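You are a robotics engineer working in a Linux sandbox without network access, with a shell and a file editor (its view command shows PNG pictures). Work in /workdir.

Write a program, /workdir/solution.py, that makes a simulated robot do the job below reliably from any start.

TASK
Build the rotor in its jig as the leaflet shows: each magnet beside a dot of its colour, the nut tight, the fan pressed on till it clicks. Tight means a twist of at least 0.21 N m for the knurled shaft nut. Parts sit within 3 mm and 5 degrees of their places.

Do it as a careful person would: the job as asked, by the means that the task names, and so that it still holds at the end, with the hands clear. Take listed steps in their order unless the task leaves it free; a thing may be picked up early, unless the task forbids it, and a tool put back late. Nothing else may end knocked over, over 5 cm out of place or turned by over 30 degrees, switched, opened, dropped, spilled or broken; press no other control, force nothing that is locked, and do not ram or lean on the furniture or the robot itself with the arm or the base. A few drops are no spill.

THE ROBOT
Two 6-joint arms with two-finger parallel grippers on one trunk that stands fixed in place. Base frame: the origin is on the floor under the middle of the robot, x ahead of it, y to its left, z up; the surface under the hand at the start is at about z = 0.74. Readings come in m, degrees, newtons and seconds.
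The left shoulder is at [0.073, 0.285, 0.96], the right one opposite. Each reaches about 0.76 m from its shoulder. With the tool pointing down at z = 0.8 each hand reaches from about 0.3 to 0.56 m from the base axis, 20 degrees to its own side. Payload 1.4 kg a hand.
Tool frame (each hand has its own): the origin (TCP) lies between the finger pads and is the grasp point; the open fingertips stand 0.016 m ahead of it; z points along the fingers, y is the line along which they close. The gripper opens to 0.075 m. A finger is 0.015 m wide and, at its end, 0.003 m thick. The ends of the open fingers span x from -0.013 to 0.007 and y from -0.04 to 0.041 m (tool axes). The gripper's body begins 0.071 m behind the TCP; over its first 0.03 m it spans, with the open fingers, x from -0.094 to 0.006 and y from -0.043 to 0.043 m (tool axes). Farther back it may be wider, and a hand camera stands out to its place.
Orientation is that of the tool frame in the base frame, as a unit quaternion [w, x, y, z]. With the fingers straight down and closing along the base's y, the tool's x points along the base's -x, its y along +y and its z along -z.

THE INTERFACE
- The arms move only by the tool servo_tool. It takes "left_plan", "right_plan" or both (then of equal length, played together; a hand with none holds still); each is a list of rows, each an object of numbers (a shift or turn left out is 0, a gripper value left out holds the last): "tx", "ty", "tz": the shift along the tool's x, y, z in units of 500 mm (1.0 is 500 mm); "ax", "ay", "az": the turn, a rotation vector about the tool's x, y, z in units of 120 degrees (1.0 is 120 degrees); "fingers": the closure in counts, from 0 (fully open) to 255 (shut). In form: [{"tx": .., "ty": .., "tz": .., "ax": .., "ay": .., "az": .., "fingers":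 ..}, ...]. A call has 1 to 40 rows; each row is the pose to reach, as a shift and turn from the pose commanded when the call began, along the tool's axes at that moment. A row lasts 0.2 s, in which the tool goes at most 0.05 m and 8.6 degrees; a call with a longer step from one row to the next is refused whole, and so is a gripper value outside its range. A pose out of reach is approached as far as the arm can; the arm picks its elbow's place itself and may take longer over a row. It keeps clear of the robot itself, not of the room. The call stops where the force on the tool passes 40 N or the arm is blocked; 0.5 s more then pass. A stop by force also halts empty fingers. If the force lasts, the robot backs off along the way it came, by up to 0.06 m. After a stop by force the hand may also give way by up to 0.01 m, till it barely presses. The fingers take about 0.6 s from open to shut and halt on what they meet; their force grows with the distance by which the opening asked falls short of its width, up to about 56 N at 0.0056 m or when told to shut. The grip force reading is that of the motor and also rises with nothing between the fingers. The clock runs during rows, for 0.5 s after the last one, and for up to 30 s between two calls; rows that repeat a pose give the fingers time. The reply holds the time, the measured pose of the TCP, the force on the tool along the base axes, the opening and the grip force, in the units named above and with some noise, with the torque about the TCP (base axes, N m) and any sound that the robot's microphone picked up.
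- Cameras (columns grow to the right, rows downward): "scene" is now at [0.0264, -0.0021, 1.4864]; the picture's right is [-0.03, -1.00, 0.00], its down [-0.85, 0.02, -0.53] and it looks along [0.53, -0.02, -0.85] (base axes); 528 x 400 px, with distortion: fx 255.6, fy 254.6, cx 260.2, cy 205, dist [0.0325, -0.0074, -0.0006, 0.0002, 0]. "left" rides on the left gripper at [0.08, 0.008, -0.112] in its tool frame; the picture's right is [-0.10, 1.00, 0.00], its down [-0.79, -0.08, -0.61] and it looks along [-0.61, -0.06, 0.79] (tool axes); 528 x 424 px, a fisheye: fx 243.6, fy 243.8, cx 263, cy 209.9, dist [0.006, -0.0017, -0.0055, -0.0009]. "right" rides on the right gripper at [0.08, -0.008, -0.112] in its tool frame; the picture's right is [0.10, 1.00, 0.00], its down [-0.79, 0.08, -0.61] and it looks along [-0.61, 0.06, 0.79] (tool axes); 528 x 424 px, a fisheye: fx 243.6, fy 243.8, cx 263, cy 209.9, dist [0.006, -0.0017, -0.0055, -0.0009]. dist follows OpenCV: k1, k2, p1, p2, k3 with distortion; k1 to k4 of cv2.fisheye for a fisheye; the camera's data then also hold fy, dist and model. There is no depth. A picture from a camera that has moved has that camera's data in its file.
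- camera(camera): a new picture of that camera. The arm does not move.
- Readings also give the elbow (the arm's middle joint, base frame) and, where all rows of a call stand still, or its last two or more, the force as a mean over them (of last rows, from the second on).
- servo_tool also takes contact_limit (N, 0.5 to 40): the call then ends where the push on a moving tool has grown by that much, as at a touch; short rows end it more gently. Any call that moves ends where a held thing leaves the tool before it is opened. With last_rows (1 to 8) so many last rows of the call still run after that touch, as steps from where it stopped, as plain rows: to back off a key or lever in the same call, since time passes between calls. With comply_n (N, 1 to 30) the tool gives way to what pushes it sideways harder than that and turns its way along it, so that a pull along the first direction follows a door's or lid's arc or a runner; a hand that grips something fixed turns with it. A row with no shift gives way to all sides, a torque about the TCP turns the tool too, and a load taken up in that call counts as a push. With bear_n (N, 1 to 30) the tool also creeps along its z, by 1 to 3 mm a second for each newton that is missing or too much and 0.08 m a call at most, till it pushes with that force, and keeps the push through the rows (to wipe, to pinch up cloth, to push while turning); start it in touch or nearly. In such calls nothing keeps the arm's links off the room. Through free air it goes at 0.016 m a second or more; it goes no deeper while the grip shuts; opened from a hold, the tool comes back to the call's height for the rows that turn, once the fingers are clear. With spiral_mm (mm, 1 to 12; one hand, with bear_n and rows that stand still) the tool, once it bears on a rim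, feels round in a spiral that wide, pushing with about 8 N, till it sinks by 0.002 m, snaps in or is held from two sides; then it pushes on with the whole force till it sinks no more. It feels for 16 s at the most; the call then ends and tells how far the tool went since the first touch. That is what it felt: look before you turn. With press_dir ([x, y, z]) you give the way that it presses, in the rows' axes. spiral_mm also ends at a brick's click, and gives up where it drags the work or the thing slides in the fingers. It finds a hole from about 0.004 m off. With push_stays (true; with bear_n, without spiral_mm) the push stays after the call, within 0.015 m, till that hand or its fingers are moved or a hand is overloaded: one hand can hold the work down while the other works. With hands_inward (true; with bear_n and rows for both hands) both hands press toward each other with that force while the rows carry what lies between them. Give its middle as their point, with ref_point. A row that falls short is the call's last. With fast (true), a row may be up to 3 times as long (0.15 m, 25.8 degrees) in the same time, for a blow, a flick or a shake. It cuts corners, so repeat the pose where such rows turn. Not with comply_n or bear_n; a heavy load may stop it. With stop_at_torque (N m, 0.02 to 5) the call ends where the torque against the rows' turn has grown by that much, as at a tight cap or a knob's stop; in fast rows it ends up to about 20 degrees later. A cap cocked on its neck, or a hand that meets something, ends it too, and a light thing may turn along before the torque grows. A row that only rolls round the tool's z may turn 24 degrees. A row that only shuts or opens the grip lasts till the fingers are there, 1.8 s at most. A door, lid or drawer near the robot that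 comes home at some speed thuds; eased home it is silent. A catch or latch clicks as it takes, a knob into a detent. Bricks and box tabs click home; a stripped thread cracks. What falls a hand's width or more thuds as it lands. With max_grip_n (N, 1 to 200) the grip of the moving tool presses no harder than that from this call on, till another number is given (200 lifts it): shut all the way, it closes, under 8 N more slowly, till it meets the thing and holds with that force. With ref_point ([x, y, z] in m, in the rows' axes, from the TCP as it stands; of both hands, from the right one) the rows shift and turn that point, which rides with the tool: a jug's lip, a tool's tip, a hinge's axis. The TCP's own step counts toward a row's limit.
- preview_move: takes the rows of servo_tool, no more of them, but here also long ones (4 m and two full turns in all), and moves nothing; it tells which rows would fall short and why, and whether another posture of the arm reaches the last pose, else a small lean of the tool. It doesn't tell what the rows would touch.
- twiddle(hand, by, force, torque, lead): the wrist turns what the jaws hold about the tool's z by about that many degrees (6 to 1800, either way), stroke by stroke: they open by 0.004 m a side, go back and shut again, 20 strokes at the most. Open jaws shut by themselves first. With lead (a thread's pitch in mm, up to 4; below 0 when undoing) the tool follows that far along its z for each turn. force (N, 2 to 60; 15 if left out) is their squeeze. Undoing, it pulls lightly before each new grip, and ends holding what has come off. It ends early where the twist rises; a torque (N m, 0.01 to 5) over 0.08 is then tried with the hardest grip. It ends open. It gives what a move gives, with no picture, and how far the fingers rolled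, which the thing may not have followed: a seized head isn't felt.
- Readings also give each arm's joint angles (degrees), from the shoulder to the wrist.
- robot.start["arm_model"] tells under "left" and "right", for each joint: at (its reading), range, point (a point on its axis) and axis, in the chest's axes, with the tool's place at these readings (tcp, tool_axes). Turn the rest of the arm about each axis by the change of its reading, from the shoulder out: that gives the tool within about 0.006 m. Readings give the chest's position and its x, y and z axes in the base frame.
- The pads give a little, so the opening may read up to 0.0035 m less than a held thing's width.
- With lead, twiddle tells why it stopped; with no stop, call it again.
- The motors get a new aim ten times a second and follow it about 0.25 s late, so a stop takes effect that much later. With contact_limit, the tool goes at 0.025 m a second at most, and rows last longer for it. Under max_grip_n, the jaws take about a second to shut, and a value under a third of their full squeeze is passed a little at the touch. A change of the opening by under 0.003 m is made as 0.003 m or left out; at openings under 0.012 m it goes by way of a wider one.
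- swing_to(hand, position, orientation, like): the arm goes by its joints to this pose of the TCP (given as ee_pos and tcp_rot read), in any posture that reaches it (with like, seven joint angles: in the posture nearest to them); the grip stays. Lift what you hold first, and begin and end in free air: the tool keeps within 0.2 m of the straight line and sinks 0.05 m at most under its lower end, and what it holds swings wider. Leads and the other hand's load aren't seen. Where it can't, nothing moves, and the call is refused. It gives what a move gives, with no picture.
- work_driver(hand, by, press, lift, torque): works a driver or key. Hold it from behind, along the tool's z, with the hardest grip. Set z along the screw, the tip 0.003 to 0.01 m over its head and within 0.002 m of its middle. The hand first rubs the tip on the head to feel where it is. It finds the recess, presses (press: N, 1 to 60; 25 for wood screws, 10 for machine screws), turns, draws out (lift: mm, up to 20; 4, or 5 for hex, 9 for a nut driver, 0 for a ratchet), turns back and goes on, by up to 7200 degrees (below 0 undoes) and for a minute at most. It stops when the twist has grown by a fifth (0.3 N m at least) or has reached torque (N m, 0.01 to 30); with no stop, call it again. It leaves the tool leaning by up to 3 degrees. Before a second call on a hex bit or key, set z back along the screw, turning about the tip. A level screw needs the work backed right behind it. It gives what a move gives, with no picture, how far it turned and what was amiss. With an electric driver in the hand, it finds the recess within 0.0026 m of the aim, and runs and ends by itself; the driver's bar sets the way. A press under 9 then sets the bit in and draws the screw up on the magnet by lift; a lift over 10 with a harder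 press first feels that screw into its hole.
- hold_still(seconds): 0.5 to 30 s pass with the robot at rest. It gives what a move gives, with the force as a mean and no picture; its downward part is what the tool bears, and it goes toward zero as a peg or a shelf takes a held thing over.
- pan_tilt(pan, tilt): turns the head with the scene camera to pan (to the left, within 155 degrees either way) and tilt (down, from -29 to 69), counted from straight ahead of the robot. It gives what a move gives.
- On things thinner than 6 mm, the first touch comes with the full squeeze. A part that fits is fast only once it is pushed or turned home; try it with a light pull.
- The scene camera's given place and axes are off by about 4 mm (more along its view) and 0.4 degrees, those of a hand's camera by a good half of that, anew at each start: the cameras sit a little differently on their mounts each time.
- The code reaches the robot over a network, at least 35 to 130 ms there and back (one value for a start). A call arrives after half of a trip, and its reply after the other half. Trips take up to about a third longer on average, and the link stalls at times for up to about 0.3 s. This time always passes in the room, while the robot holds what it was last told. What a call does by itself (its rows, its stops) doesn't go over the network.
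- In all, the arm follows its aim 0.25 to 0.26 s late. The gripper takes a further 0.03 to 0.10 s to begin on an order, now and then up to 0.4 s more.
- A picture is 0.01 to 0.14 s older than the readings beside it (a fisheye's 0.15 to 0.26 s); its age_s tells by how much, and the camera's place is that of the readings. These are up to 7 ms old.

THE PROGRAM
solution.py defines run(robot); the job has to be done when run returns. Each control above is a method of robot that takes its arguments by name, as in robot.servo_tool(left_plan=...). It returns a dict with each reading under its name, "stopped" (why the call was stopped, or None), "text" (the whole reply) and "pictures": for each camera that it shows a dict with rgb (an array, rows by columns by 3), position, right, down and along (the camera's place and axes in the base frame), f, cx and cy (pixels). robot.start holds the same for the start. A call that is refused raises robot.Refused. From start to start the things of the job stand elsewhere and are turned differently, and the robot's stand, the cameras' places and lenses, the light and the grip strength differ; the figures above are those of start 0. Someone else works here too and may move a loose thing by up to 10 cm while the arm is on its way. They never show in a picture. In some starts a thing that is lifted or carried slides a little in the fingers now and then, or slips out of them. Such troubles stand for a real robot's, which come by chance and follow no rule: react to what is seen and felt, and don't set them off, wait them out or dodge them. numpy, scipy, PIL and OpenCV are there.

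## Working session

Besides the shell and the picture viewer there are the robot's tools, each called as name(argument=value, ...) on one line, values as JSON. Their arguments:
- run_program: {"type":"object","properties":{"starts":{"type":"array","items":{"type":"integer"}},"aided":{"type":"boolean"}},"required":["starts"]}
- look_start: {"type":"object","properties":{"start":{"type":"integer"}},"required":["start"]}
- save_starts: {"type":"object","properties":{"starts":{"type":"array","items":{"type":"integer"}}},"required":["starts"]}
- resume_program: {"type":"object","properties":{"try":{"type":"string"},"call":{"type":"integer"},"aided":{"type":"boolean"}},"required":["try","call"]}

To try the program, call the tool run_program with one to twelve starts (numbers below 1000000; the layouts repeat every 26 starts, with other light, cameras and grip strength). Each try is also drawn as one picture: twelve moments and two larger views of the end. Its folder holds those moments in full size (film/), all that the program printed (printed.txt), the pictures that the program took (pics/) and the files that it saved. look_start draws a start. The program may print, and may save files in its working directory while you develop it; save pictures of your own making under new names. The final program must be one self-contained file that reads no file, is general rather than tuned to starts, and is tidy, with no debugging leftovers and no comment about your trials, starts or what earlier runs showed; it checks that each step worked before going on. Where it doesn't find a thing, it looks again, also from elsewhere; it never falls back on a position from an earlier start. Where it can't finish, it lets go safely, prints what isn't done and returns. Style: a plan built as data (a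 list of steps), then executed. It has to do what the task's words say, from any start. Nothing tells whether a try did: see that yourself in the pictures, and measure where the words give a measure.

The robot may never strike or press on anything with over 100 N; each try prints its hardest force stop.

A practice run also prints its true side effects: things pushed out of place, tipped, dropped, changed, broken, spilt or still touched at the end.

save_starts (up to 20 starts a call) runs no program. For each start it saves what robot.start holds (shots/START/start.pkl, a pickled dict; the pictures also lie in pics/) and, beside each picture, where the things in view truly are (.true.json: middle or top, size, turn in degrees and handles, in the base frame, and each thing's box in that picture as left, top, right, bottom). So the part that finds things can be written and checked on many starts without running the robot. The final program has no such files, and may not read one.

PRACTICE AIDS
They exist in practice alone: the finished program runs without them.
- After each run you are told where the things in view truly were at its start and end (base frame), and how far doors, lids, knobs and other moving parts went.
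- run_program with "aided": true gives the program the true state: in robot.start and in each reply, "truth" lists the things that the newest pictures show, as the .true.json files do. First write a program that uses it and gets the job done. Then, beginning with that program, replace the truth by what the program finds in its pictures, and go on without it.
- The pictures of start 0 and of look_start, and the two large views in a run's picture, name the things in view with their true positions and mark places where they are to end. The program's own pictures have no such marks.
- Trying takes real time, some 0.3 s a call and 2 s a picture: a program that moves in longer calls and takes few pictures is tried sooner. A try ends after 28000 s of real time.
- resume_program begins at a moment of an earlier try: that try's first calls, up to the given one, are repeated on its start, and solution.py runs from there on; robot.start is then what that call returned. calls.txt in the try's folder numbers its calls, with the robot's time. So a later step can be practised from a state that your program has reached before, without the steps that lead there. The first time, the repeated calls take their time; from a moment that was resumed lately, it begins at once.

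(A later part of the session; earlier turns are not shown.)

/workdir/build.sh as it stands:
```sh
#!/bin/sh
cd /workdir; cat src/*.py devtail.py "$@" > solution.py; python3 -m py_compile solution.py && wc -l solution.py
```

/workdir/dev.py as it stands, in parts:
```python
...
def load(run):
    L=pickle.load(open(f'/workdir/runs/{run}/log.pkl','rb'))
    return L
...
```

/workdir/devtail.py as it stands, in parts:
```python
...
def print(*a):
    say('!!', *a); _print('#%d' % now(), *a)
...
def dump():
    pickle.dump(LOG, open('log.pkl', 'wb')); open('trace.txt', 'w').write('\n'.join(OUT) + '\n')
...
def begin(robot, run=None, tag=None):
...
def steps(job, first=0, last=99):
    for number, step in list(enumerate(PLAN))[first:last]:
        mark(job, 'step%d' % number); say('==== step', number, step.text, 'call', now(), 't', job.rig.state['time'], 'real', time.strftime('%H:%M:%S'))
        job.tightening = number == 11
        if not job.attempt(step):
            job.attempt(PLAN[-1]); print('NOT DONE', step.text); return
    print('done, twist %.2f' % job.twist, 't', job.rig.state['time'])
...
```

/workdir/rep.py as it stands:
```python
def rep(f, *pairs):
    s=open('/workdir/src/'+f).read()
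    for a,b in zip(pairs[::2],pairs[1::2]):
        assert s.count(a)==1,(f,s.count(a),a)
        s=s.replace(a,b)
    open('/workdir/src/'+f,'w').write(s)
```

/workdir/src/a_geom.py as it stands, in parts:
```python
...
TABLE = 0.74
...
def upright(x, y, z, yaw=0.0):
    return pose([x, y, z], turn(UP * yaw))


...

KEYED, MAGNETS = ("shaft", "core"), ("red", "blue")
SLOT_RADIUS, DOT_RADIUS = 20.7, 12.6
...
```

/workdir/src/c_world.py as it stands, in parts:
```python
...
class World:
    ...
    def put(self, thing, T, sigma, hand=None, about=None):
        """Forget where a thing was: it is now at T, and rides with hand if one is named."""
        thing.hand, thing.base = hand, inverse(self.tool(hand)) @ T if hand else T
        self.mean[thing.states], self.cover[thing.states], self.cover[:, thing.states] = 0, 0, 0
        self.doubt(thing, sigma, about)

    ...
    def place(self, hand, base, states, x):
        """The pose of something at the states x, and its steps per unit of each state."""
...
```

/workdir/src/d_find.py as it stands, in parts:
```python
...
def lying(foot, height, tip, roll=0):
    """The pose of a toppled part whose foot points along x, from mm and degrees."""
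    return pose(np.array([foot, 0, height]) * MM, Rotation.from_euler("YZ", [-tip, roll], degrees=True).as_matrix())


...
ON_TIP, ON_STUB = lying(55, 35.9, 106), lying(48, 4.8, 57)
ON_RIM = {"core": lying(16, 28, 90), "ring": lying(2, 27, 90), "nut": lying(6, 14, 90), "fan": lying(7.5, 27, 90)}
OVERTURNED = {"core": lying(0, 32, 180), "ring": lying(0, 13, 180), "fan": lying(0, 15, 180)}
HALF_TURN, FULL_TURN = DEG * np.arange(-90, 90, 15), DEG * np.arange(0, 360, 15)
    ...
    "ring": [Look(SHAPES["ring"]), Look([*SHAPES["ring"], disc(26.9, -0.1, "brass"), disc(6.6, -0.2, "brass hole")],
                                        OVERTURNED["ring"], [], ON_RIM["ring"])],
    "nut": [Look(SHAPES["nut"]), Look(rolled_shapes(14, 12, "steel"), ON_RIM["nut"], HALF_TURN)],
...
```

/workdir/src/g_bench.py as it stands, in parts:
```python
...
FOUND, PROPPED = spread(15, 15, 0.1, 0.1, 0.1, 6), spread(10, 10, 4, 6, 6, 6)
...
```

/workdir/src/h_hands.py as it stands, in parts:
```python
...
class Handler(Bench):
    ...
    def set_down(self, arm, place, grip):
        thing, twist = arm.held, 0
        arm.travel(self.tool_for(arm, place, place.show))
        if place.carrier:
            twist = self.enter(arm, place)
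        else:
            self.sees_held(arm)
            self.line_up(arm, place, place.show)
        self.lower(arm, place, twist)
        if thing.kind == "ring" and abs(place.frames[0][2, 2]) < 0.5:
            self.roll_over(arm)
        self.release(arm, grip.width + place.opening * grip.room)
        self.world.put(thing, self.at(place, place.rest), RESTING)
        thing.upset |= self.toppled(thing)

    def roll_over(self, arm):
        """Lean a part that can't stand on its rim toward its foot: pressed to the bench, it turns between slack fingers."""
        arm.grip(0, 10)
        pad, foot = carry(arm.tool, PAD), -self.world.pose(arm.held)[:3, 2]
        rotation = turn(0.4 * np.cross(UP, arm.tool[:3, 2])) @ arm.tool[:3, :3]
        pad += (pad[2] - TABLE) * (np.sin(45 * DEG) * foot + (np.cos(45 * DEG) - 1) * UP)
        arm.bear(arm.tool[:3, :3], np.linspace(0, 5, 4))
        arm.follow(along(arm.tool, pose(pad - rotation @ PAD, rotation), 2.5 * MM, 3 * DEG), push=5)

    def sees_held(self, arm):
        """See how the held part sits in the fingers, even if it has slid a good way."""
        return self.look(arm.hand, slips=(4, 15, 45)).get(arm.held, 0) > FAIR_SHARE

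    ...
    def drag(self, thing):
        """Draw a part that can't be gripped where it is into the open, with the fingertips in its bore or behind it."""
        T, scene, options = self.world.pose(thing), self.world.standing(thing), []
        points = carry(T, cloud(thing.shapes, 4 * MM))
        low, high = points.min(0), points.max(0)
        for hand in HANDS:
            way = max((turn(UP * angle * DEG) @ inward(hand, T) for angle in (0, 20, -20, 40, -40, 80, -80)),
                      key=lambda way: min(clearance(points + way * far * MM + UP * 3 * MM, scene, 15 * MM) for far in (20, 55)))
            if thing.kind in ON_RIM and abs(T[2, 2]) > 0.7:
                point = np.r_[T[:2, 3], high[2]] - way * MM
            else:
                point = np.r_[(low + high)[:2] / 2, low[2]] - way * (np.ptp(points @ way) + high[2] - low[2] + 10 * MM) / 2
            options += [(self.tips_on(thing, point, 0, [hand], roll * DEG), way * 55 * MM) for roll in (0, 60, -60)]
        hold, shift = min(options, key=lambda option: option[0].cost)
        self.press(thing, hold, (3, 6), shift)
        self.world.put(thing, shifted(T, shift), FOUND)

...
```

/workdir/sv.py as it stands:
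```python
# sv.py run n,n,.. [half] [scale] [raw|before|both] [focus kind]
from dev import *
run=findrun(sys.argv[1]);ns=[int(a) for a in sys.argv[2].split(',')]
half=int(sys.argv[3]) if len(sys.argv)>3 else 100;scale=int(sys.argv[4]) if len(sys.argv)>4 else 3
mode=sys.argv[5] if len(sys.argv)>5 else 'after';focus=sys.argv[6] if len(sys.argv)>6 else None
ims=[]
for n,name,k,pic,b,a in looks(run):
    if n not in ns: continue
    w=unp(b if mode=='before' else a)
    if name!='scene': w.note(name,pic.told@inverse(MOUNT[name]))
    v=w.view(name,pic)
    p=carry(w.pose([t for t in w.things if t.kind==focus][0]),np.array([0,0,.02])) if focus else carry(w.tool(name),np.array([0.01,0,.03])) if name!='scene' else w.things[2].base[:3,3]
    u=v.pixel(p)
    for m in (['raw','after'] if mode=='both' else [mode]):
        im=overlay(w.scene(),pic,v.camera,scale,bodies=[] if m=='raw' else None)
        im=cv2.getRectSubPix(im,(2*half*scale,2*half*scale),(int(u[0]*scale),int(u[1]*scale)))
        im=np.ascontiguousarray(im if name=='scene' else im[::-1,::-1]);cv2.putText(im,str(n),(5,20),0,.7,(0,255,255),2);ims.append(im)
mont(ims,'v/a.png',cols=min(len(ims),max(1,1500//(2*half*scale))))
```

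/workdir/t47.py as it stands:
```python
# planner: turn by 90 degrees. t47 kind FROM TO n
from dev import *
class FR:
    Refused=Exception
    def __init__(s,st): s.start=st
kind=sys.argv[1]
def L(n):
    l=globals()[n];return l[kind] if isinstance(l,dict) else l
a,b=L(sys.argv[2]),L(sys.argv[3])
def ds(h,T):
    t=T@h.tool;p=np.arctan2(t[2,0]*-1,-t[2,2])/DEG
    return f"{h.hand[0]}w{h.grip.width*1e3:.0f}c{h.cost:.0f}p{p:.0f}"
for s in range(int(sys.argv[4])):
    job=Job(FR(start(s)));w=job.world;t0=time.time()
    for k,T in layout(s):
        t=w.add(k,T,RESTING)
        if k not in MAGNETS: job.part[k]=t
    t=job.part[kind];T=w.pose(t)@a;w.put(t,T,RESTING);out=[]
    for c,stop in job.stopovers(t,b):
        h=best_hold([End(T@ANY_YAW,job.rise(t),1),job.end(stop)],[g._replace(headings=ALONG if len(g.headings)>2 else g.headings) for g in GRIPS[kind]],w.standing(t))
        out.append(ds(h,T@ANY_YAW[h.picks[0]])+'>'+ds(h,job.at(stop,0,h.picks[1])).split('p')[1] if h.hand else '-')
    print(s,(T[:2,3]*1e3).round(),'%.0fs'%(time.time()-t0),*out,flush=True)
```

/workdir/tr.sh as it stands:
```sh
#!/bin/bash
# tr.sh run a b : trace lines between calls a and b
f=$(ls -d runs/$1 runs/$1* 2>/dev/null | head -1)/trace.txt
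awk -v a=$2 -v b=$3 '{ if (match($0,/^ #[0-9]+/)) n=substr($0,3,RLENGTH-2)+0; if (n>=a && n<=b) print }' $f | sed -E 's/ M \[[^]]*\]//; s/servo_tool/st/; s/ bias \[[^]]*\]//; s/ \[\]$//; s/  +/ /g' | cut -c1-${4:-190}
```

View /workdir/runs/040_start5/film.png

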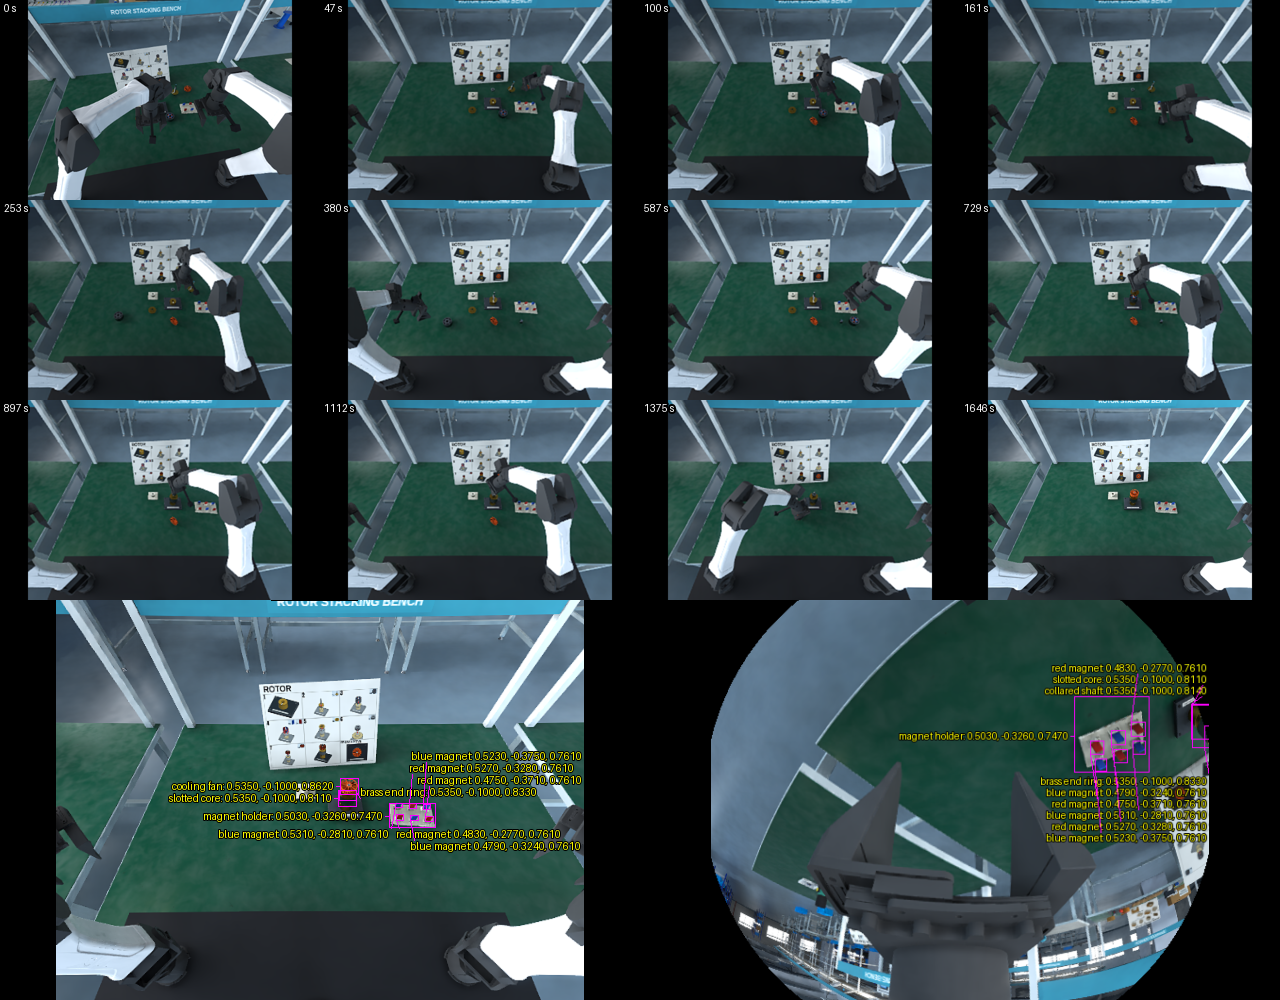

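```bash
cd /workdir && ./tr.sh 040_start5 383 389; echo; ./tr.sh 040_start5 553 559; echo; ./tr.sh 040_start5 979 987; echo; grep -h "slipped" runs/03[3-7]*/printed.txt | wc -l; grep -c "slipped" runs/03[3-7]*/printed.txt | grep -v ":0"; for r in runs/03[3-7]*; do grep -B2 "slipped" $r/trace.txt | grep -E "stopped in|attached" | cut -c1-170 | sed "s|^|$(basename $r) |" | sed -E 's/ M \[[^]]*\]//; s/; the commanded.*//'; done
```

```text
 #383 settle 1 [ 0.2 -1.9 0.3]
 #384 look r [ 0. -0.3 0.3] ho77 ji67 co78 nu16
 #385 settle 1 [-0.4 -0. -0.2]
 #386 look r [-0.4 0. 0. ] ho80 ji76 co79 nu17
 #386 settle 0 [-0.3 -0.6 -0.2]
 #387 st r 50 F [-2.0, 2.0, 2.1] w 55.4 g 50.0
attached core (389.4 -349.0 -0.1) tilt 0.3,0.0 yaw 94.2 TRUE (393 -349 0) tilt 0 yaw 94
 #388 st r F [-0.2, 0.8, -1.3] w 1.1 g 0.0 ['stopped in row 6 (right hand): the held thing left the tool; the commanded pose is now the measured one']
!! slide the core onto the shaft: the core slipped out of the fingers
 #389 st r 200 F [0.8, 0.5, -0.8] w 13.0 g 0.1

 #553 look r [ 0.2 0.5 -0.2] ho75 ji51 nu73
 #554 settle 1 [0. 1. 0.8]
 #555 look r [-0.1 -0.6 0.2] ho75 ji44 nu74
 #555 settle 0 [0.3 1.3 0.4]
 #556 st r 40 F [-0.5, -0.3, 2.1] w 26.7 g 39.7
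attached nut (389.4 -268.8 0.0) tilt 0.1,0.0 yaw -105.0 TRUE (394 -270 0) tilt 0 yaw -13
 #558 st r F [2.1, 0.2, 0.4] w 0.0 g 21.6 ['stopped in row 4 (right hand): the held thing left the tool; the commanded pose is now the measured one']
!! set the nut on: the nut slipped out of the fingers
 #559 st r 200 F [1.3, 0.0, -0.3] w 12.0 g 0.1

 #979 look r [ 0. -0.6 0.2] ho97 ji80 st0 fa86
 #981 settle 2 [-0.5 0.3 0.3]
 #982 look r [-0.6 0.7 -0.4] ho97 ji82 st0 fa90
 #982 settle 0 [ 0.2 -0.7 0.5]
 #983 st r 35 F [1.4, -0.4, 0.6] w 14.7 g 29.6
attached fan (384.5 -262.4 27.0) tilt 14.1,-55.5 yaw 104.3 TRUE (390 -271 -11) tilt 90 yaw 104
 #986 st r F [-0.8, 0.1, 1.4] w 0.0 g 36.2 ['stopped in row 8 (right hand): the held thing left the tool; the commanded pose is now the measured one']
!! set the fan on: the fan slipped out of the fingers
 #987 st r 200 F [0.0, 0.2, -0.6] w 12.0 g 0.0

10
runs/033_start18/printed.txt:1
runs/033_start3/printed.txt:1
runs/036_start18/printed.txt:1
runs/036_start5/printed.txt:1
runs/036_start6/printed.txt:1
runs/036_start9/printed.txt:2
runs/037_start2/printed.txt:2
runs/037_start9/printed.txt:1
033_start18 attached red (430.2 -225.0 -0.0) tilt 0.2,0.1 yaw 31.4 TRUE (433 -227 0) tilt 0 yaw 31
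033_start18  #543 servo_tool l  F [1.0, -1.0, -0.8] w 0.0 g 38.7 ['stopped in row 6 (left hand): the held thing left the tool
033_start3 attached core (430.4 13.4 -0.2) tilt 0.2,0.1 yaw -117.6 TRUE (430 9 0) tilt 0 yaw 243
033_start3  #110 servo_tool l  F [0.7, 0.0, 0.9] w 6.9 g 0.0 ['heard: thud', 'stopped in row 1 (left hand): the held thing left the tool
036_start18 attached blue (420.1 -52.0 5.0) tilt -0.0,0.1 yaw -24.2 TRUE (424 -56 5) tilt 0 yaw -25
036_start18  #161 servo_tool l  F [0.0, -0.3, -1.7] w 0.0 g 34.8 ['stopped in row 2 (left hand): the held thing left the tool
036_start5 attached ring (479.5 42.7 -0.1) tilt 0.1,0.1 yaw -0.3 TRUE (482 43 0) tilt 0 yaw -77
036_start5  #449 servo_tool r  F [0.1, 1.1, 0.2] w 0.0 g 34.4 ['heard: thud', 'stopped in row 4 (right hand): the held thing left the tool
036_start6 attached nut (628.1 -65.0 -0.3) tilt 0.5,-0.1 yaw 1.5 TRUE (625 -64 0) tilt 0 yaw 46
036_start6  #844 servo_tool r  F [-2.0, -0.1, -1.0] w 0.0 g 12.4 ['heard: thud', 'stopped in row 4 (right hand): the held thing left the tool
036_start9 attached nut (506.8 -179.3 -0.2) tilt 0.1,0.1 yaw 0.4 TRUE (511 -173 0) tilt 0 yaw -33
036_start9  #373 servo_tool r  F [2.8, -1.1, -1.5] w 14.2 g 0.0 ['stopped in row 6 (right hand): the held thing left the tool
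036_start9 attached nut (513.2 -182.2 -0.2) tilt 0.6,-0.2 yaw 0.0 TRUE (518 -176 0) tilt 0 yaw -31
036_start9  #390 servo_tool r  F [2.2, 0.8, -1.2] w 14.5 g 0.0 ['stopped in row 6 (right hand): the held thing left the tool
037_start2 attached blue (502.6 -51.3 5.0) tilt 0.3,0.5 yaw 34.5 TRUE (501 -47 5) tilt 0 yaw 35
037_start2  #496 servo_tool l  F [0.6, -0.4, -1.2] w 0.0 g 34.3 ['stopped in row 4 (left hand): the held thing left the tool
037_start2 attached ring (434.6 215.6 -0.1) tilt 0.1,0.0 yaw -0.3 TRUE (431 220 0) tilt 0 yaw 216
037_start2  #646 servo_tool l  F [0.0, 0.3, 0.0] w 0.0 g 21.7 ['heard: thud', 'stopped in row 5 (left hand): the held thing left the tool
037_start9 attached ring (640.7 2.0 -0.3) tilt 0.0,0.1 yaw -0.3 TRUE (643 9 0) tilt 0 yaw 37
037_start9  #362 servo_tool r  F [-0.8, -0.7, 0.0] w 0.6 g 0.0 ['stopped in row 6 (right hand): the held thing left the toolgrep: runs/034_start18/trace.txt: No such file or directory
```

```bash
cd /workdir && cat > x3.py <<'E'

def run(robot):
    try:
        job = begin(robot, '037_start2', 652)
        job.part['ring'].upset = True; job.world.put(job.part['ring'], upright(.47, .21, TABLE), FOUND)
        steps(job, 9, 10)
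    except Exception: print(traceback.format_exc())
    dump()
E
./build.sh x3.py
```

```text
1950 solution.py
```

resume_program(try="037_start2", call=652, aided=true)

```text
start 2: the program ran to its end; ended at 1153 s after 153 calls; force stops 0; side effects: none; picture: runs/041_start2/film.png
truly, at the start (base frame, m): collared shaft middle [0.395, 0.127, 0.797], turned -50.0 degrees; slotted core middle [0.647, 0.039, 0.756], turned -154.0 degrees; brass end ring middle [0.43, 0.221, 0.747], turned 126.0 degrees; red magnet middle [0.407, 0.003, 0.761], turned -55.0 degrees; blue magnet middle [0.434, -0.035, 0.761], turned -55.0 degrees; red magnet middle [0.461, -0.074, 0.761], turned -55.0 degrees; blue magnet middle [0.446, 0.031, 0.761], turned -55.0 degrees; red magnet middle [0.473, -0.008, 0.761], turned -55.0 degrees; blue magnet middle [0.5, -0.046, 0.761], turned -55.0 degrees; knurled shaft nut middle [0.619, -0.086, 0.746], turned 108.0 degrees; cooling fan middle [0.673, -0.16, 0.747], turned -2.0 degrees; magnet holder middle [0.454, -0.022, 0.747], turned -55.0 degrees; shaft holder middle [0.605, 0.24, 0.754], turned -90.0 degrees
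truly, at the end (base frame, m): collared shaft middle [0.535, 0.1, 0.814], turned -92.0 degrees; slotted core middle [0.535, 0.1, 0.811], turned -94.0 degrees; brass end ring middle [0.535, 0.1, 0.833], turned -129.0 degrees; knurled shaft nut middle [0.619, -0.086, 0.746], turned 108.0 degrees; cooling fan middle [0.673, -0.16, 0.747], turned -2.0 degrees; magnet holder middle [0.454, -0.022, 0.747], turned -55.0 degrees; shaft holder middle [0.605, 0.24, 0.754], turned -90.0 degrees; leaflet middle [0.81, 0.21, 0.873], turned -90.0 degrees
#805 done, twist 0.00 t 1152.1
```

```bash
cd /workdir && grep -E "^(====|!!|way|face|examined|located|rests|attached| #[0-9]+ bear)" runs/041_start2/trace.txt | sed -E 's/ tilt -?[0-9.]+,-?[0-9.]+//' | cut -c1-150; python3 - <<'E'
import pickle
for e in pickle.load(open('/workdir/runs/041_start2/log.pkl','rb')):
    if e[0]=='call' and e[2]=='servo_tool' and 672<e[1]<770:
        t=[t for t in e[4].get('truth') or [] if 'ring' in t['name']]
        if t and 20<t[0]['tilt']<170: print(e[1],t[0]['tilt'],t[0]['centre'],e[4]['left_width'],e[4]['right_width'],e[4]['left_force'],e[4]['right_force'])
E
```

```text
==== step 9 lay the end ring on call 652 t 933.1 real 22:47:37
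face ring tilt 180 TRUE (503 218 0) tilt 180 yaw 246
examined ring True (507.3 212.8 13.0) yaw 150.5 TRUE (503 218 0) tilt 180 yaw 246
located ring (507.3 212.8 13.0) yaw 150.5 TRUE (503 218 0) tilt 180 yaw 246 
way ring 2.7 left cost 2.7 w54 pitch 132 via (422.0 270.0 27.0) yaw 0.0
attached ring (506.5 212.1 12.6) yaw 120.0 TRUE (503 218 0) tilt 180 yaw 246
 #681 bear 5.0 F [-1.0, 1.8, 2.6] tip [422.6 276.8  25.9]
face ring tilt 180 
examined ring True (429.6 306.8 13.0) yaw -121.1 
located ring (429.6 306.8 13.0) yaw -121.1  
way ring 3.1 left cost 3.1 w54 pitch 132 via (422.0 270.0 27.0) yaw 0.0
attached ring (431.1 306.0 12.9) yaw -143.5 TRUE (426 312 0) tilt 180 yaw 190
 #714 bear 5.0 F [-2.7, 0.2, 3.0] tip [423.5 273.4  25.2]
face ring tilt 180 TRUE (427 297 0) tilt 180 yaw 17
examined ring True (432.4 292.5 13.0) yaw -93.9 TRUE (427 297 0) tilt 180 yaw 17
located ring (432.4 292.5 13.0) yaw -93.9 TRUE (427 297 0) tilt 180 yaw 17 
way ring 3.6 left cost 3.6 w54 pitch 132 via (422.0 270.0 27.0) yaw 0.0
attached ring (432.5 292.1 13.0) yaw -53.6 TRUE (427 297 0) tilt 180 yaw 17
 #754 bear 5.0 F [-1.2, 1.5, 0.1] tip [421.2 270.2  26.3]
face ring tilt 0 TRUE (399 234 0) tilt 0 yaw 265
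examined ring True (403.9 229.7 -0.0) yaw -105.0 TRUE (399 234 0) tilt 0 yaw 265
located ring (403.9 229.7 -0.0) yaw -105.0 TRUE (399 234 0) tilt 0 yaw 265 
way ring 1.3 left cost 1.3 w28 pitch 30 direct
attached ring (404.9 230.0 -0.0) yaw -105.0 TRUE (400 234 0) tilt 0 yaw 265
rests ring True [-0.   0.7 87.1] TRUE (535 100 87) tilt 0 yaw -39
!! done, twist 0.00 t 1152.1
674 91 [0.416, 0.278, 0.778] 0.0528 0.075 [2.2, -1.1, -2.2] [0.3, -0.1, -0.6]
676 91 [0.417, 0.278, 0.77] 0.0528 0.075 [-0.9, 1.7, 0.3] [0.1, -0.2, 0.3]
678 91 [0.416, 0.278, 0.767] 0.0528 0.075 [-1.9, 0.4, 2.4] [0.2, -0.7, 0.6]
680 91 [0.416, 0.279, 0.767] 0.0531 0.075 [0.6, -0.9, 1.9] [-0.3, -0.5, 0.0]
681 91 [0.416, 0.279, 0.767] 0.0531 0.075 [-1.0, 1.8, 2.6] [-0.5, 0.3, -0.2]
682 96 [0.413, 0.271, 0.766] 0.0531 0.075 [1.9, 0.5, 4.5] [-0.7, 0.0, -0.2]
683 96 [0.414, 0.27, 0.767] 0.0531 0.075 [-1.0, 1.1, -1.3] [-0.6, -0.3, -0.5]
704 119 [0.389, 0.306, 0.808] 0.0528 0.075 [-2.4, 1.3, -0.3] [0.6, -0.3, 0.3]
705 90 [0.416, 0.281, 0.812] 0.0528 0.075 [-0.5, 1.3, -0.2] [0.2, -0.2, -0.7]
706 90 [0.414, 0.282, 0.78] 0.0528 0.075 [-0.5, 0.2, -0.5] [-0.5, -0.5, -1.2]
708 93 [0.416, 0.277, 0.78] 0.0528 0.075 [2.0, -1.0, -3.2] [-0.7, -0.4, 0.0]
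710 93 [0.416, 0.277, 0.78] 0.0528 0.075 [0.3, -0.3, -3.7] [0.2, -0.3, 0.2]
711 93 [0.417, 0.277, 0.771] 0.0528 0.075 [-1.8, 0.3, 0.0] [0.4, -0.1, -0.2]
713 93 [0.417, 0.276, 0.77] 0.0531 0.075 [-0.6, -0.3, -0.4] [-0.1, -0.5, -1.1]
714 94 [0.417, 0.274, 0.767] 0.0531 0.075 [-2.7, 0.2, 3.0] [0.2, 0.0, 0.9]
715 105 [0.414, 0.262, 0.765] 0.0531 0.075 [1.5, -0.1, 2.9] [1.7, 0.0, 0.5]
716 105 [0.414, 0.262, 0.765] 0.0531 0.075 [0.5, -0.4, -1.3] [1.3, -0.4, -0.1]
737 125 [0.4, 0.302, 0.794] 0.0528 0.075 [-2.1, 0.9, -0.6] [-0.6, -1.0, -0.7]
738 90 [0.417, 0.28, 0.813] 0.0528 0.075 [-1.6, 1.2, -1.1] [0.7, 0.6, -0.3]
739 90 [0.414, 0.282, 0.779] 0.0528 0.075 [-0.5, 0.3, 0.1] [-0.5, -0.4, -0.1]
741 90 [0.416, 0.277, 0.778] 0.0528 0.075 [-0.6, 1.0, 0.4] [-0.2, -0.4, -0.2]
743 91 [0.415, 0.275, 0.783] 0.0528 0.075 [1.5, -1.6, -2.8] [-0.2, -0.7, 0.1]
744 91 [0.417, 0.276, 0.783] 0.0528 0.075 [-1.1, 0.2, -0.3] [0.6, 0.2, 0.1]
746 92 [0.416, 0.277, 0.785] 0.0528 0.075 [0.7, -1.2, -2.8] [-0.9, -0.1, -0.5]
748 92 [0.416, 0.276, 0.786] 0.0528 0.075 [0.0, -0.3, -1.7] [0.0, 0.2, 0.6]
749 92 [0.415, 0.277, 0.785] 0.0528 0.075 [1.6, -1.2, -2.6] [0.0, -0.4, -0.2]
750 92 [0.416, 0.276, 0.785] 0.0528 0.075 [0.9, -1.2, -2.8] [0.3, 0.0, -0.5]
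751 92 [0.417, 0.276, 0.775] 0.0528 0.075 [-0.1, -0.1, -0.4] [-0.9, -0.9, 0.5]
753 92 [0.416, 0.276, 0.775] 0.0534 0.075 [0.3, -0.4, -0.4] [0.4, -0.1, -1.1]
754 94 [0.416, 0.272, 0.769] 0.0534 0.075 [-1.2, 1.5, 0.1] [0.5, -1.0, 0.8]
755 62 [0.409, 0.251, 0.767] 0.0534 0.075 [0.8, -2.0, 2.7] [0.0, 0.3, -0.2]
756 61 [0.409, 0.251, 0.767] 0.0531 0.075 [-0.3, 0.5, -1.4] [-0.7, -0.6, -0.5]
```

```bash
cd /workdir && python3 - <<'E'
from rep import rep
rep('d_find.py','''ON_RIM = {"core": lying(16, 28, 90), "ring": lying(2, 27, 90), "nut": lying(6, 14, 90), "fan": lying(7.5, 27, 90)}
''','''ON_RIM = {"core": lying(16, 28, 90), "nut": lying(6, 14, 90), "fan": lying(7.5, 27, 90)}
LEANING = lying(2, 46, 74)   # the ring can't stand on its rim; let go like this, it tips onto its foot
''','OVERTURNED["ring"], [], ON_RIM["ring"])','OVERTURNED["ring"], [], LEANING)')
s=open('/workdir/src/h_hands.py').read()
a=s.index('    def roll_over(');b=s.index('    def sees_held(')
rep('h_hands.py',s[a:b],'','''        if thing.kind == "ring" and abs(place.frames[0][2, 2]) < 0.5:
            self.roll_over(arm)
''','','if thing.kind in ON_RIM and abs(T[2, 2]) > 0.7:','if thing.kind in BORED and abs(T[2, 2]) > 0.7:')
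rep('a_geom.py','KEYED, MAGNETS = ("shaft", "core"), ("red", "blue")','KEYED, BORED, MAGNETS = ("shaft", "core"), ("core", "ring", "nut", "fan"), ("red", "blue")')
E
python3 t47.py ring OVERTURNED LEANING 10
```

```text
0 [ 614. -154.] 1s - - - - -
1 [ 650. -150.] 1s rw54c12p50>-56 rw54c14p50>-56 rw54c12p50>-56 - rw54c11p50>-56
2 [430. 221.] 1s lw54c10p50>-56 lw54c9p50>-56 lw54c11p50>-56 lw54c9p50>-56 rw54c13p50>-56
3 [457. 223.] 1s lw54c9p50>-56 lw54c9p50>-56 lw54c10p50>-56 lw54c9p50>-56 rw54c13p50>-56
4 [489. 452.] 1s lw54c9p50>-56 lw54c9p50>-56 lw54c10p50>-56 lw54c9p50>-56 -
5 [482.  43.] 1s lw54c9p50>-56 lw54c9p50>-56 rw54c9p50>-56 lw54c9p50>-56 rw54c9p50>-56
6 [465. 276.] 1s lw54c9p50>-56 lw54c9p50>-56 lw54c10p50>-56 lw54c9p50>-56 -
7 [511. 432.] 1s lw54c10p50>-56 lw54c9p50>-56 lw54c10p50>-56 lw54c9p50>-56 -
8 [346.  -9.] 2s rw54c9p50>-56 lw54c9p50>-56 rw54c10p50>-56 lw54c9p50>-56 rw54c9p50>-56
9 [643.   9.] 1s rw54c12p50>-56 lw54c12p50>-56 rw54c12p50>-56 lw54c12p50>-56 rw54c12p50>-56
```

```bash
cd /workdir && python3 -c "
from rep import rep
rep('d_find.py','lying(2, 46, 74)','lying(2, 48, 74)')" && ./build.sh x3.py
```

```text
1940 solution.py
```

resume_program(try="037_start2", call=652, aided=true)

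```text
start 2: the program ran to its end; ended at 1141 s after 141 calls; force stops 0; side effects: none; picture: runs/042_start2/film.png
truly, at the start (base frame, m): collared shaft middle [0.395, 0.127, 0.797], turned -50.0 degrees; slotted core middle [0.647, 0.039, 0.756], turned -154.0 degrees; brass end ring middle [0.43, 0.221, 0.747], turned 126.0 degrees; red magnet middle [0.407, 0.003, 0.761], turned -55.0 degrees; blue magnet middle [0.434, -0.035, 0.761], turned -55.0 degrees; red magnet middle [0.461, -0.074, 0.761], turned -55.0 degrees; blue magnet middle [0.446, 0.031, 0.761], turned -55.0 degrees; red magnet middle [0.473, -0.008, 0.761], turned -55.0 degrees; blue magnet middle [0.5, -0.046, 0.761], turned -55.0 degrees; knurled shaft nut middle [0.619, -0.086, 0.746], turned 108.0 degrees; cooling fan middle [0.673, -0.16, 0.747], turned -2.0 degrees; magnet holder middle [0.454, -0.022, 0.747], turned -55.0 degrees; shaft holder middle [0.605, 0.24, 0.754], turned -90.0 degrees
truly, at the end (base frame, m): collared shaft middle [0.535, 0.1, 0.814], turned -92.0 degrees; slotted core middle [0.535, 0.1, 0.811], turned -94.0 degrees; brass end ring middle [0.535, 0.1, 0.833], turned -114.0 degrees; knurled shaft nut middle [0.619, -0.086, 0.746], turned 108.0 degrees; cooling fan middle [0.673, -0.16, 0.747], turned -2.0 degrees; magnet holder middle [0.454, -0.022, 0.747], turned -55.0 degrees; shaft holder middle [0.605, 0.24, 0.754], turned -90.0 degrees; leaflet middle [0.81, 0.21, 0.873], turned -90.0 degrees
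#670 lay the end ring on: the ring slipped out of the fingers
#718 lay the end ring on: the ring isn't where it was
#793 done, twist 0.00 t 1140.2
```

```bash
cd /workdir && grep -E "^(====|!!|way|face|examined|located|rests|attached| #[0-9]+ bear)|thud|heard" runs/042_start2/trace.txt | sed -E 's/ tilt -?[0-9.]+,-?[0-9.]+//' | cut -c1-190; cat > t51.py <<'E'
import pickle,sys
run,name,a,b=sys.argv[1],sys.argv[2],int(sys.argv[3]),int(sys.argv[4])
for e in pickle.load(open(f'/workdir/runs/{run}/log.pkl','rb')):
    if e[0]=='call' and e[2]=='servo_tool' and a<=e[1]<=b:
        h='left' if 'left_plan' in e[3] else 'right'
        t=[t for t in e[4].get('truth') or [] if name in t['name']]
        if t: print(e[1],t[0]['tilt'],t[0]['centre'],e[4][h+'_width'],e[4][h+'_force'])
E
python3 t51.py 042_start2 ring 700 752
```

```text
==== step 9 lay the end ring on call 652 t 933.1 real 23:01:00
face ring tilt 180 TRUE (503 218 0) tilt 180 yaw 246
examined ring True (507.1 212.8 13.0) yaw 171.9 TRUE (503 218 0) tilt 180 yaw 246
located ring (507.1 212.8 13.0) yaw 171.9 TRUE (503 218 0) tilt 180 yaw 246 
way ring 6.8 left cost 6.8 w54 pitch 130 via (422.0 270.0 48.0) yaw 0.0
attached ring (507.0 212.6 12.6) yaw 137.8 TRUE (503 218 0) tilt 180 yaw 246
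!! lay the end ring on: the ring slipped out of the fingers
rests ring False [-35.  115.3  -0.6] TRUE (496 194 0) tilt 180 yaw 256
face ring tilt 180 TRUE (496 194 0) tilt 180 yaw 256
examined ring True (500.3 188.9 13.0) yaw 172.4 TRUE (496 194 0) tilt 180 yaw 256
located ring (500.3 188.9 13.0) yaw 172.4 TRUE (496 194 0) tilt 180 yaw 256 
way ring 7.2 left cost 7.2 w54 pitch 130 via (422.0 270.0 48.0) yaw 0.0
attached ring (501.1 189.1 12.7) yaw 135.9 TRUE (496 194 0) tilt 180 yaw 257
face ring tilt 180 TRUE (428 324 0) tilt 180 yaw 231
examined ring True (433.4 319.2 13.0) yaw -139.2 TRUE (428 324 0) tilt 180 yaw 231
located ring (433.4 319.2 13.0) yaw -139.2 TRUE (428 324 0) tilt 180 yaw 231 
way ring 7.1 left cost 7.1 w54 pitch 130 via (422.0 270.0 48.0) yaw 0.0
!! lay the end ring on: the ring isn't where it was
rests ring False [-123.   215.9   12.9] TRUE (428 324 0) tilt 180 yaw 231
face ring tilt 180 TRUE (428 324 0) tilt 180 yaw 231
examined ring True (433.2 319.1 13.0) yaw -110.0 TRUE (428 324 0) tilt 180 yaw 231
located ring (433.2 319.1 13.0) yaw -110.0 TRUE (428 324 0) tilt 180 yaw 231 
way ring 7.7 left cost 7.7 w54 pitch 130 via (422.0 270.0 48.0) yaw 0.0
attached ring (433.1 319.2 13.0) yaw -167.3 TRUE (427 325 0) tilt 180 yaw 231
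face ring tilt 0 TRUE (407 229 0) tilt 0 yaw 54
examined ring True (411.3 224.5 -0.0) yaw -105.0 TRUE (407 229 0) tilt 0 yaw 54
located ring (411.3 224.5 -0.0) yaw -105.0 TRUE (407 229 0) tilt 0 yaw 54 
way ring 1.4 left cost 1.4 w28 pitch 28 direct
attached ring (410.6 225.0 -0.0) yaw -105.0 TRUE (406 230 0) tilt 0 yaw 55
rests ring True [ 0.1  0.5 87.3] TRUE (535 100 87) tilt 0 yaw -24
!! done, twist 0.00 t 1140.2
700 86 [0.416, 0.276, 0.798] 0.0531 [1.7, -0.4, -2.3]
701 86 [0.417, 0.276, 0.79] 0.0531 [-1.1, 0.1, -0.2]
703 86 [0.417, 0.276, 0.789] 0.0531 [-0.5, 0.3, -1.5]
704 178 [0.427, 0.323, 0.747] 0.072 [1.2, -0.1, 0.2]
705 180 [0.428, 0.324, 0.746] 0.072 [-0.3, 0.9, -0.6]
706 180 [0.428, 0.324, 0.746] 0.072 [0.6, 0.9, -1.0]
708 180 [0.428, 0.324, 0.746] 0.072 [1.1, -0.3, 0.5]
710 180 [0.428, 0.324, 0.746] 0.072 [-3.3, -0.5, -0.8]
712 180 [0.428, 0.324, 0.746] 0.072 [-2.9, -0.3, -0.7]
714 180 [0.428, 0.324, 0.746] 0.072 [-2.4, 0.0, -0.4]
715 180 [0.428, 0.324, 0.746] 0.072 [1.7, -0.5, -0.6]
717 180 [0.428, 0.324, 0.746] 0.072 [-0.5, -0.2, 1.8]
719 180 [0.428, 0.324, 0.746] 0.075 [-1.7, -0.4, 0.7]
720 180 [0.428, 0.324, 0.746] 0.075 [0.1, 0.3, -1.8]
721 180 [0.428, 0.324, 0.746] 0.075 [-3.0, 1.0, -0.1]
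723 180 [0.428, 0.324, 0.746] 0.075 [-0.4, 0.6, -1.4]
725 180 [0.428, 0.324, 0.746] 0.075 [1.2, -0.5, -0.8]
727 180 [0.428, 0.324, 0.746] 0.075 [-2.4, -0.6, -0.5]
729 180 [0.428, 0.324, 0.746] 0.075 [-3.1, -0.8, 0.8]
731 180 [0.428, 0.324, 0.746] 0.072 [-0.1, -0.4, -0.1]
732 180 [0.428, 0.324, 0.746] 0.072 [0.7, -0.5, -0.8]
734 180 [0.428, 0.324, 0.746] 0.072 [-1.6, -0.8, 1.4]
736 180 [0.428, 0.324, 0.746] 0.072 [-0.8, -0.2, 2.3]
738 180 [0.427, 0.325, 0.747] 0.0528 [-1.0, -0.4, 2.5]
739 180 [0.428, 0.325, 0.766] 0.0528 [0.7, 0.3, -2.6]
740 179 [0.433, 0.324, 0.813] 0.0528 [-0.4, -0.1, -2.2]
741 117 [0.397, 0.318, 0.784] 0.0528 [-1.4, 1.2, 0.4]
742 75 [0.415, 0.281, 0.812] 0.0528 [-1.2, 1.0, 1.1]
743 74 [0.415, 0.281, 0.801] 0.0528 [-0.4, 0.5, 1.5]
745 74 [0.416, 0.277, 0.801] 0.0528 [-0.9, 1.5, 0.2]
747 74 [0.416, 0.277, 0.8] 0.0528 [-1.5, 1.9, 0.4]
748 74 [0.415, 0.277, 0.79] 0.0528 [-1.6, 0.8, 0.2]
750 74 [0.416, 0.277, 0.79] 0.0528 [-1.1, 0.8, -1.0]
751 0 [0.407, 0.229, 0.747] 0.0717 [-2.8, 1.0, 1.0]
752 0 [0.407, 0.229, 0.747] 0.0717 [-0.7, 0.0, -1.8]
```

```bash
cd /workdir && ./tr.sh 042_start2 686 719 120 | grep -E "look|feel"; python3 sv.py 042_start2 698,700,703,718,744,750 80 3 after
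```

```text
 #687 look l [-0.4 -1.1 0.4] ho53 ji52 st65 ri77 ro26
 #689 look l [1. 0.1 0.3] ji38 st6 ri44 ro42
 #691 look l [0.4 0.2 0.1] ji30 st14 ri40 ro44
 #697 look l [-0.7 1.8 -0.7] ji83 st95 ri38 held ring [-0.2 -0.4 -0.2 -0.4 0.1 -0.4]
 #697 look l [ 0.1 0. -0. ] ji81 st95 ri32 held ring [-0. -0. -0. 0. -0. 0.]
 #697 look l [0. 0. 0.] ji80 st95 ri34 held ring [ 0.5 2.4 -0.4 12.2 -3.1 -0.9]
 #699 look l [-0.2 -0.2 -0.3] ji66 st98 ri36 ro35 held ring [-0. 0.4 -2.1 0. 0. 0. ]
 #702 look l [ 0.5 -0.1 0.3] ji68 st97 ri33 ro43 held ring [-0. 0.1 -0.6 0.1 -0. 0. ]
 feel 1.3 (0, 0, 0) -> [ 1.1 -0.2 1.3] F [-1.1, 0.1, -0.2] TRUE (417 276 12) tilt 86 yaw 259
 #707 look l [ 0.1 -1. 1. ] ho100 ji85 st98 ri0 ro55
 #709 look l [ 1.1 -1.8 0.9] ho98 ji87 st70 ri58 ro43
 #711 look l [1.2 0.6 1.6] ho94 ji83 st100 ri92 ro40
 #713 look l [ 0.5 -3. 1.2] ji91 st98 ri91
 #716 look l [-1.5 -0.7 -1.7] st76 ri80
 #718 look l [0. 0. 0.] st18 ri30
```

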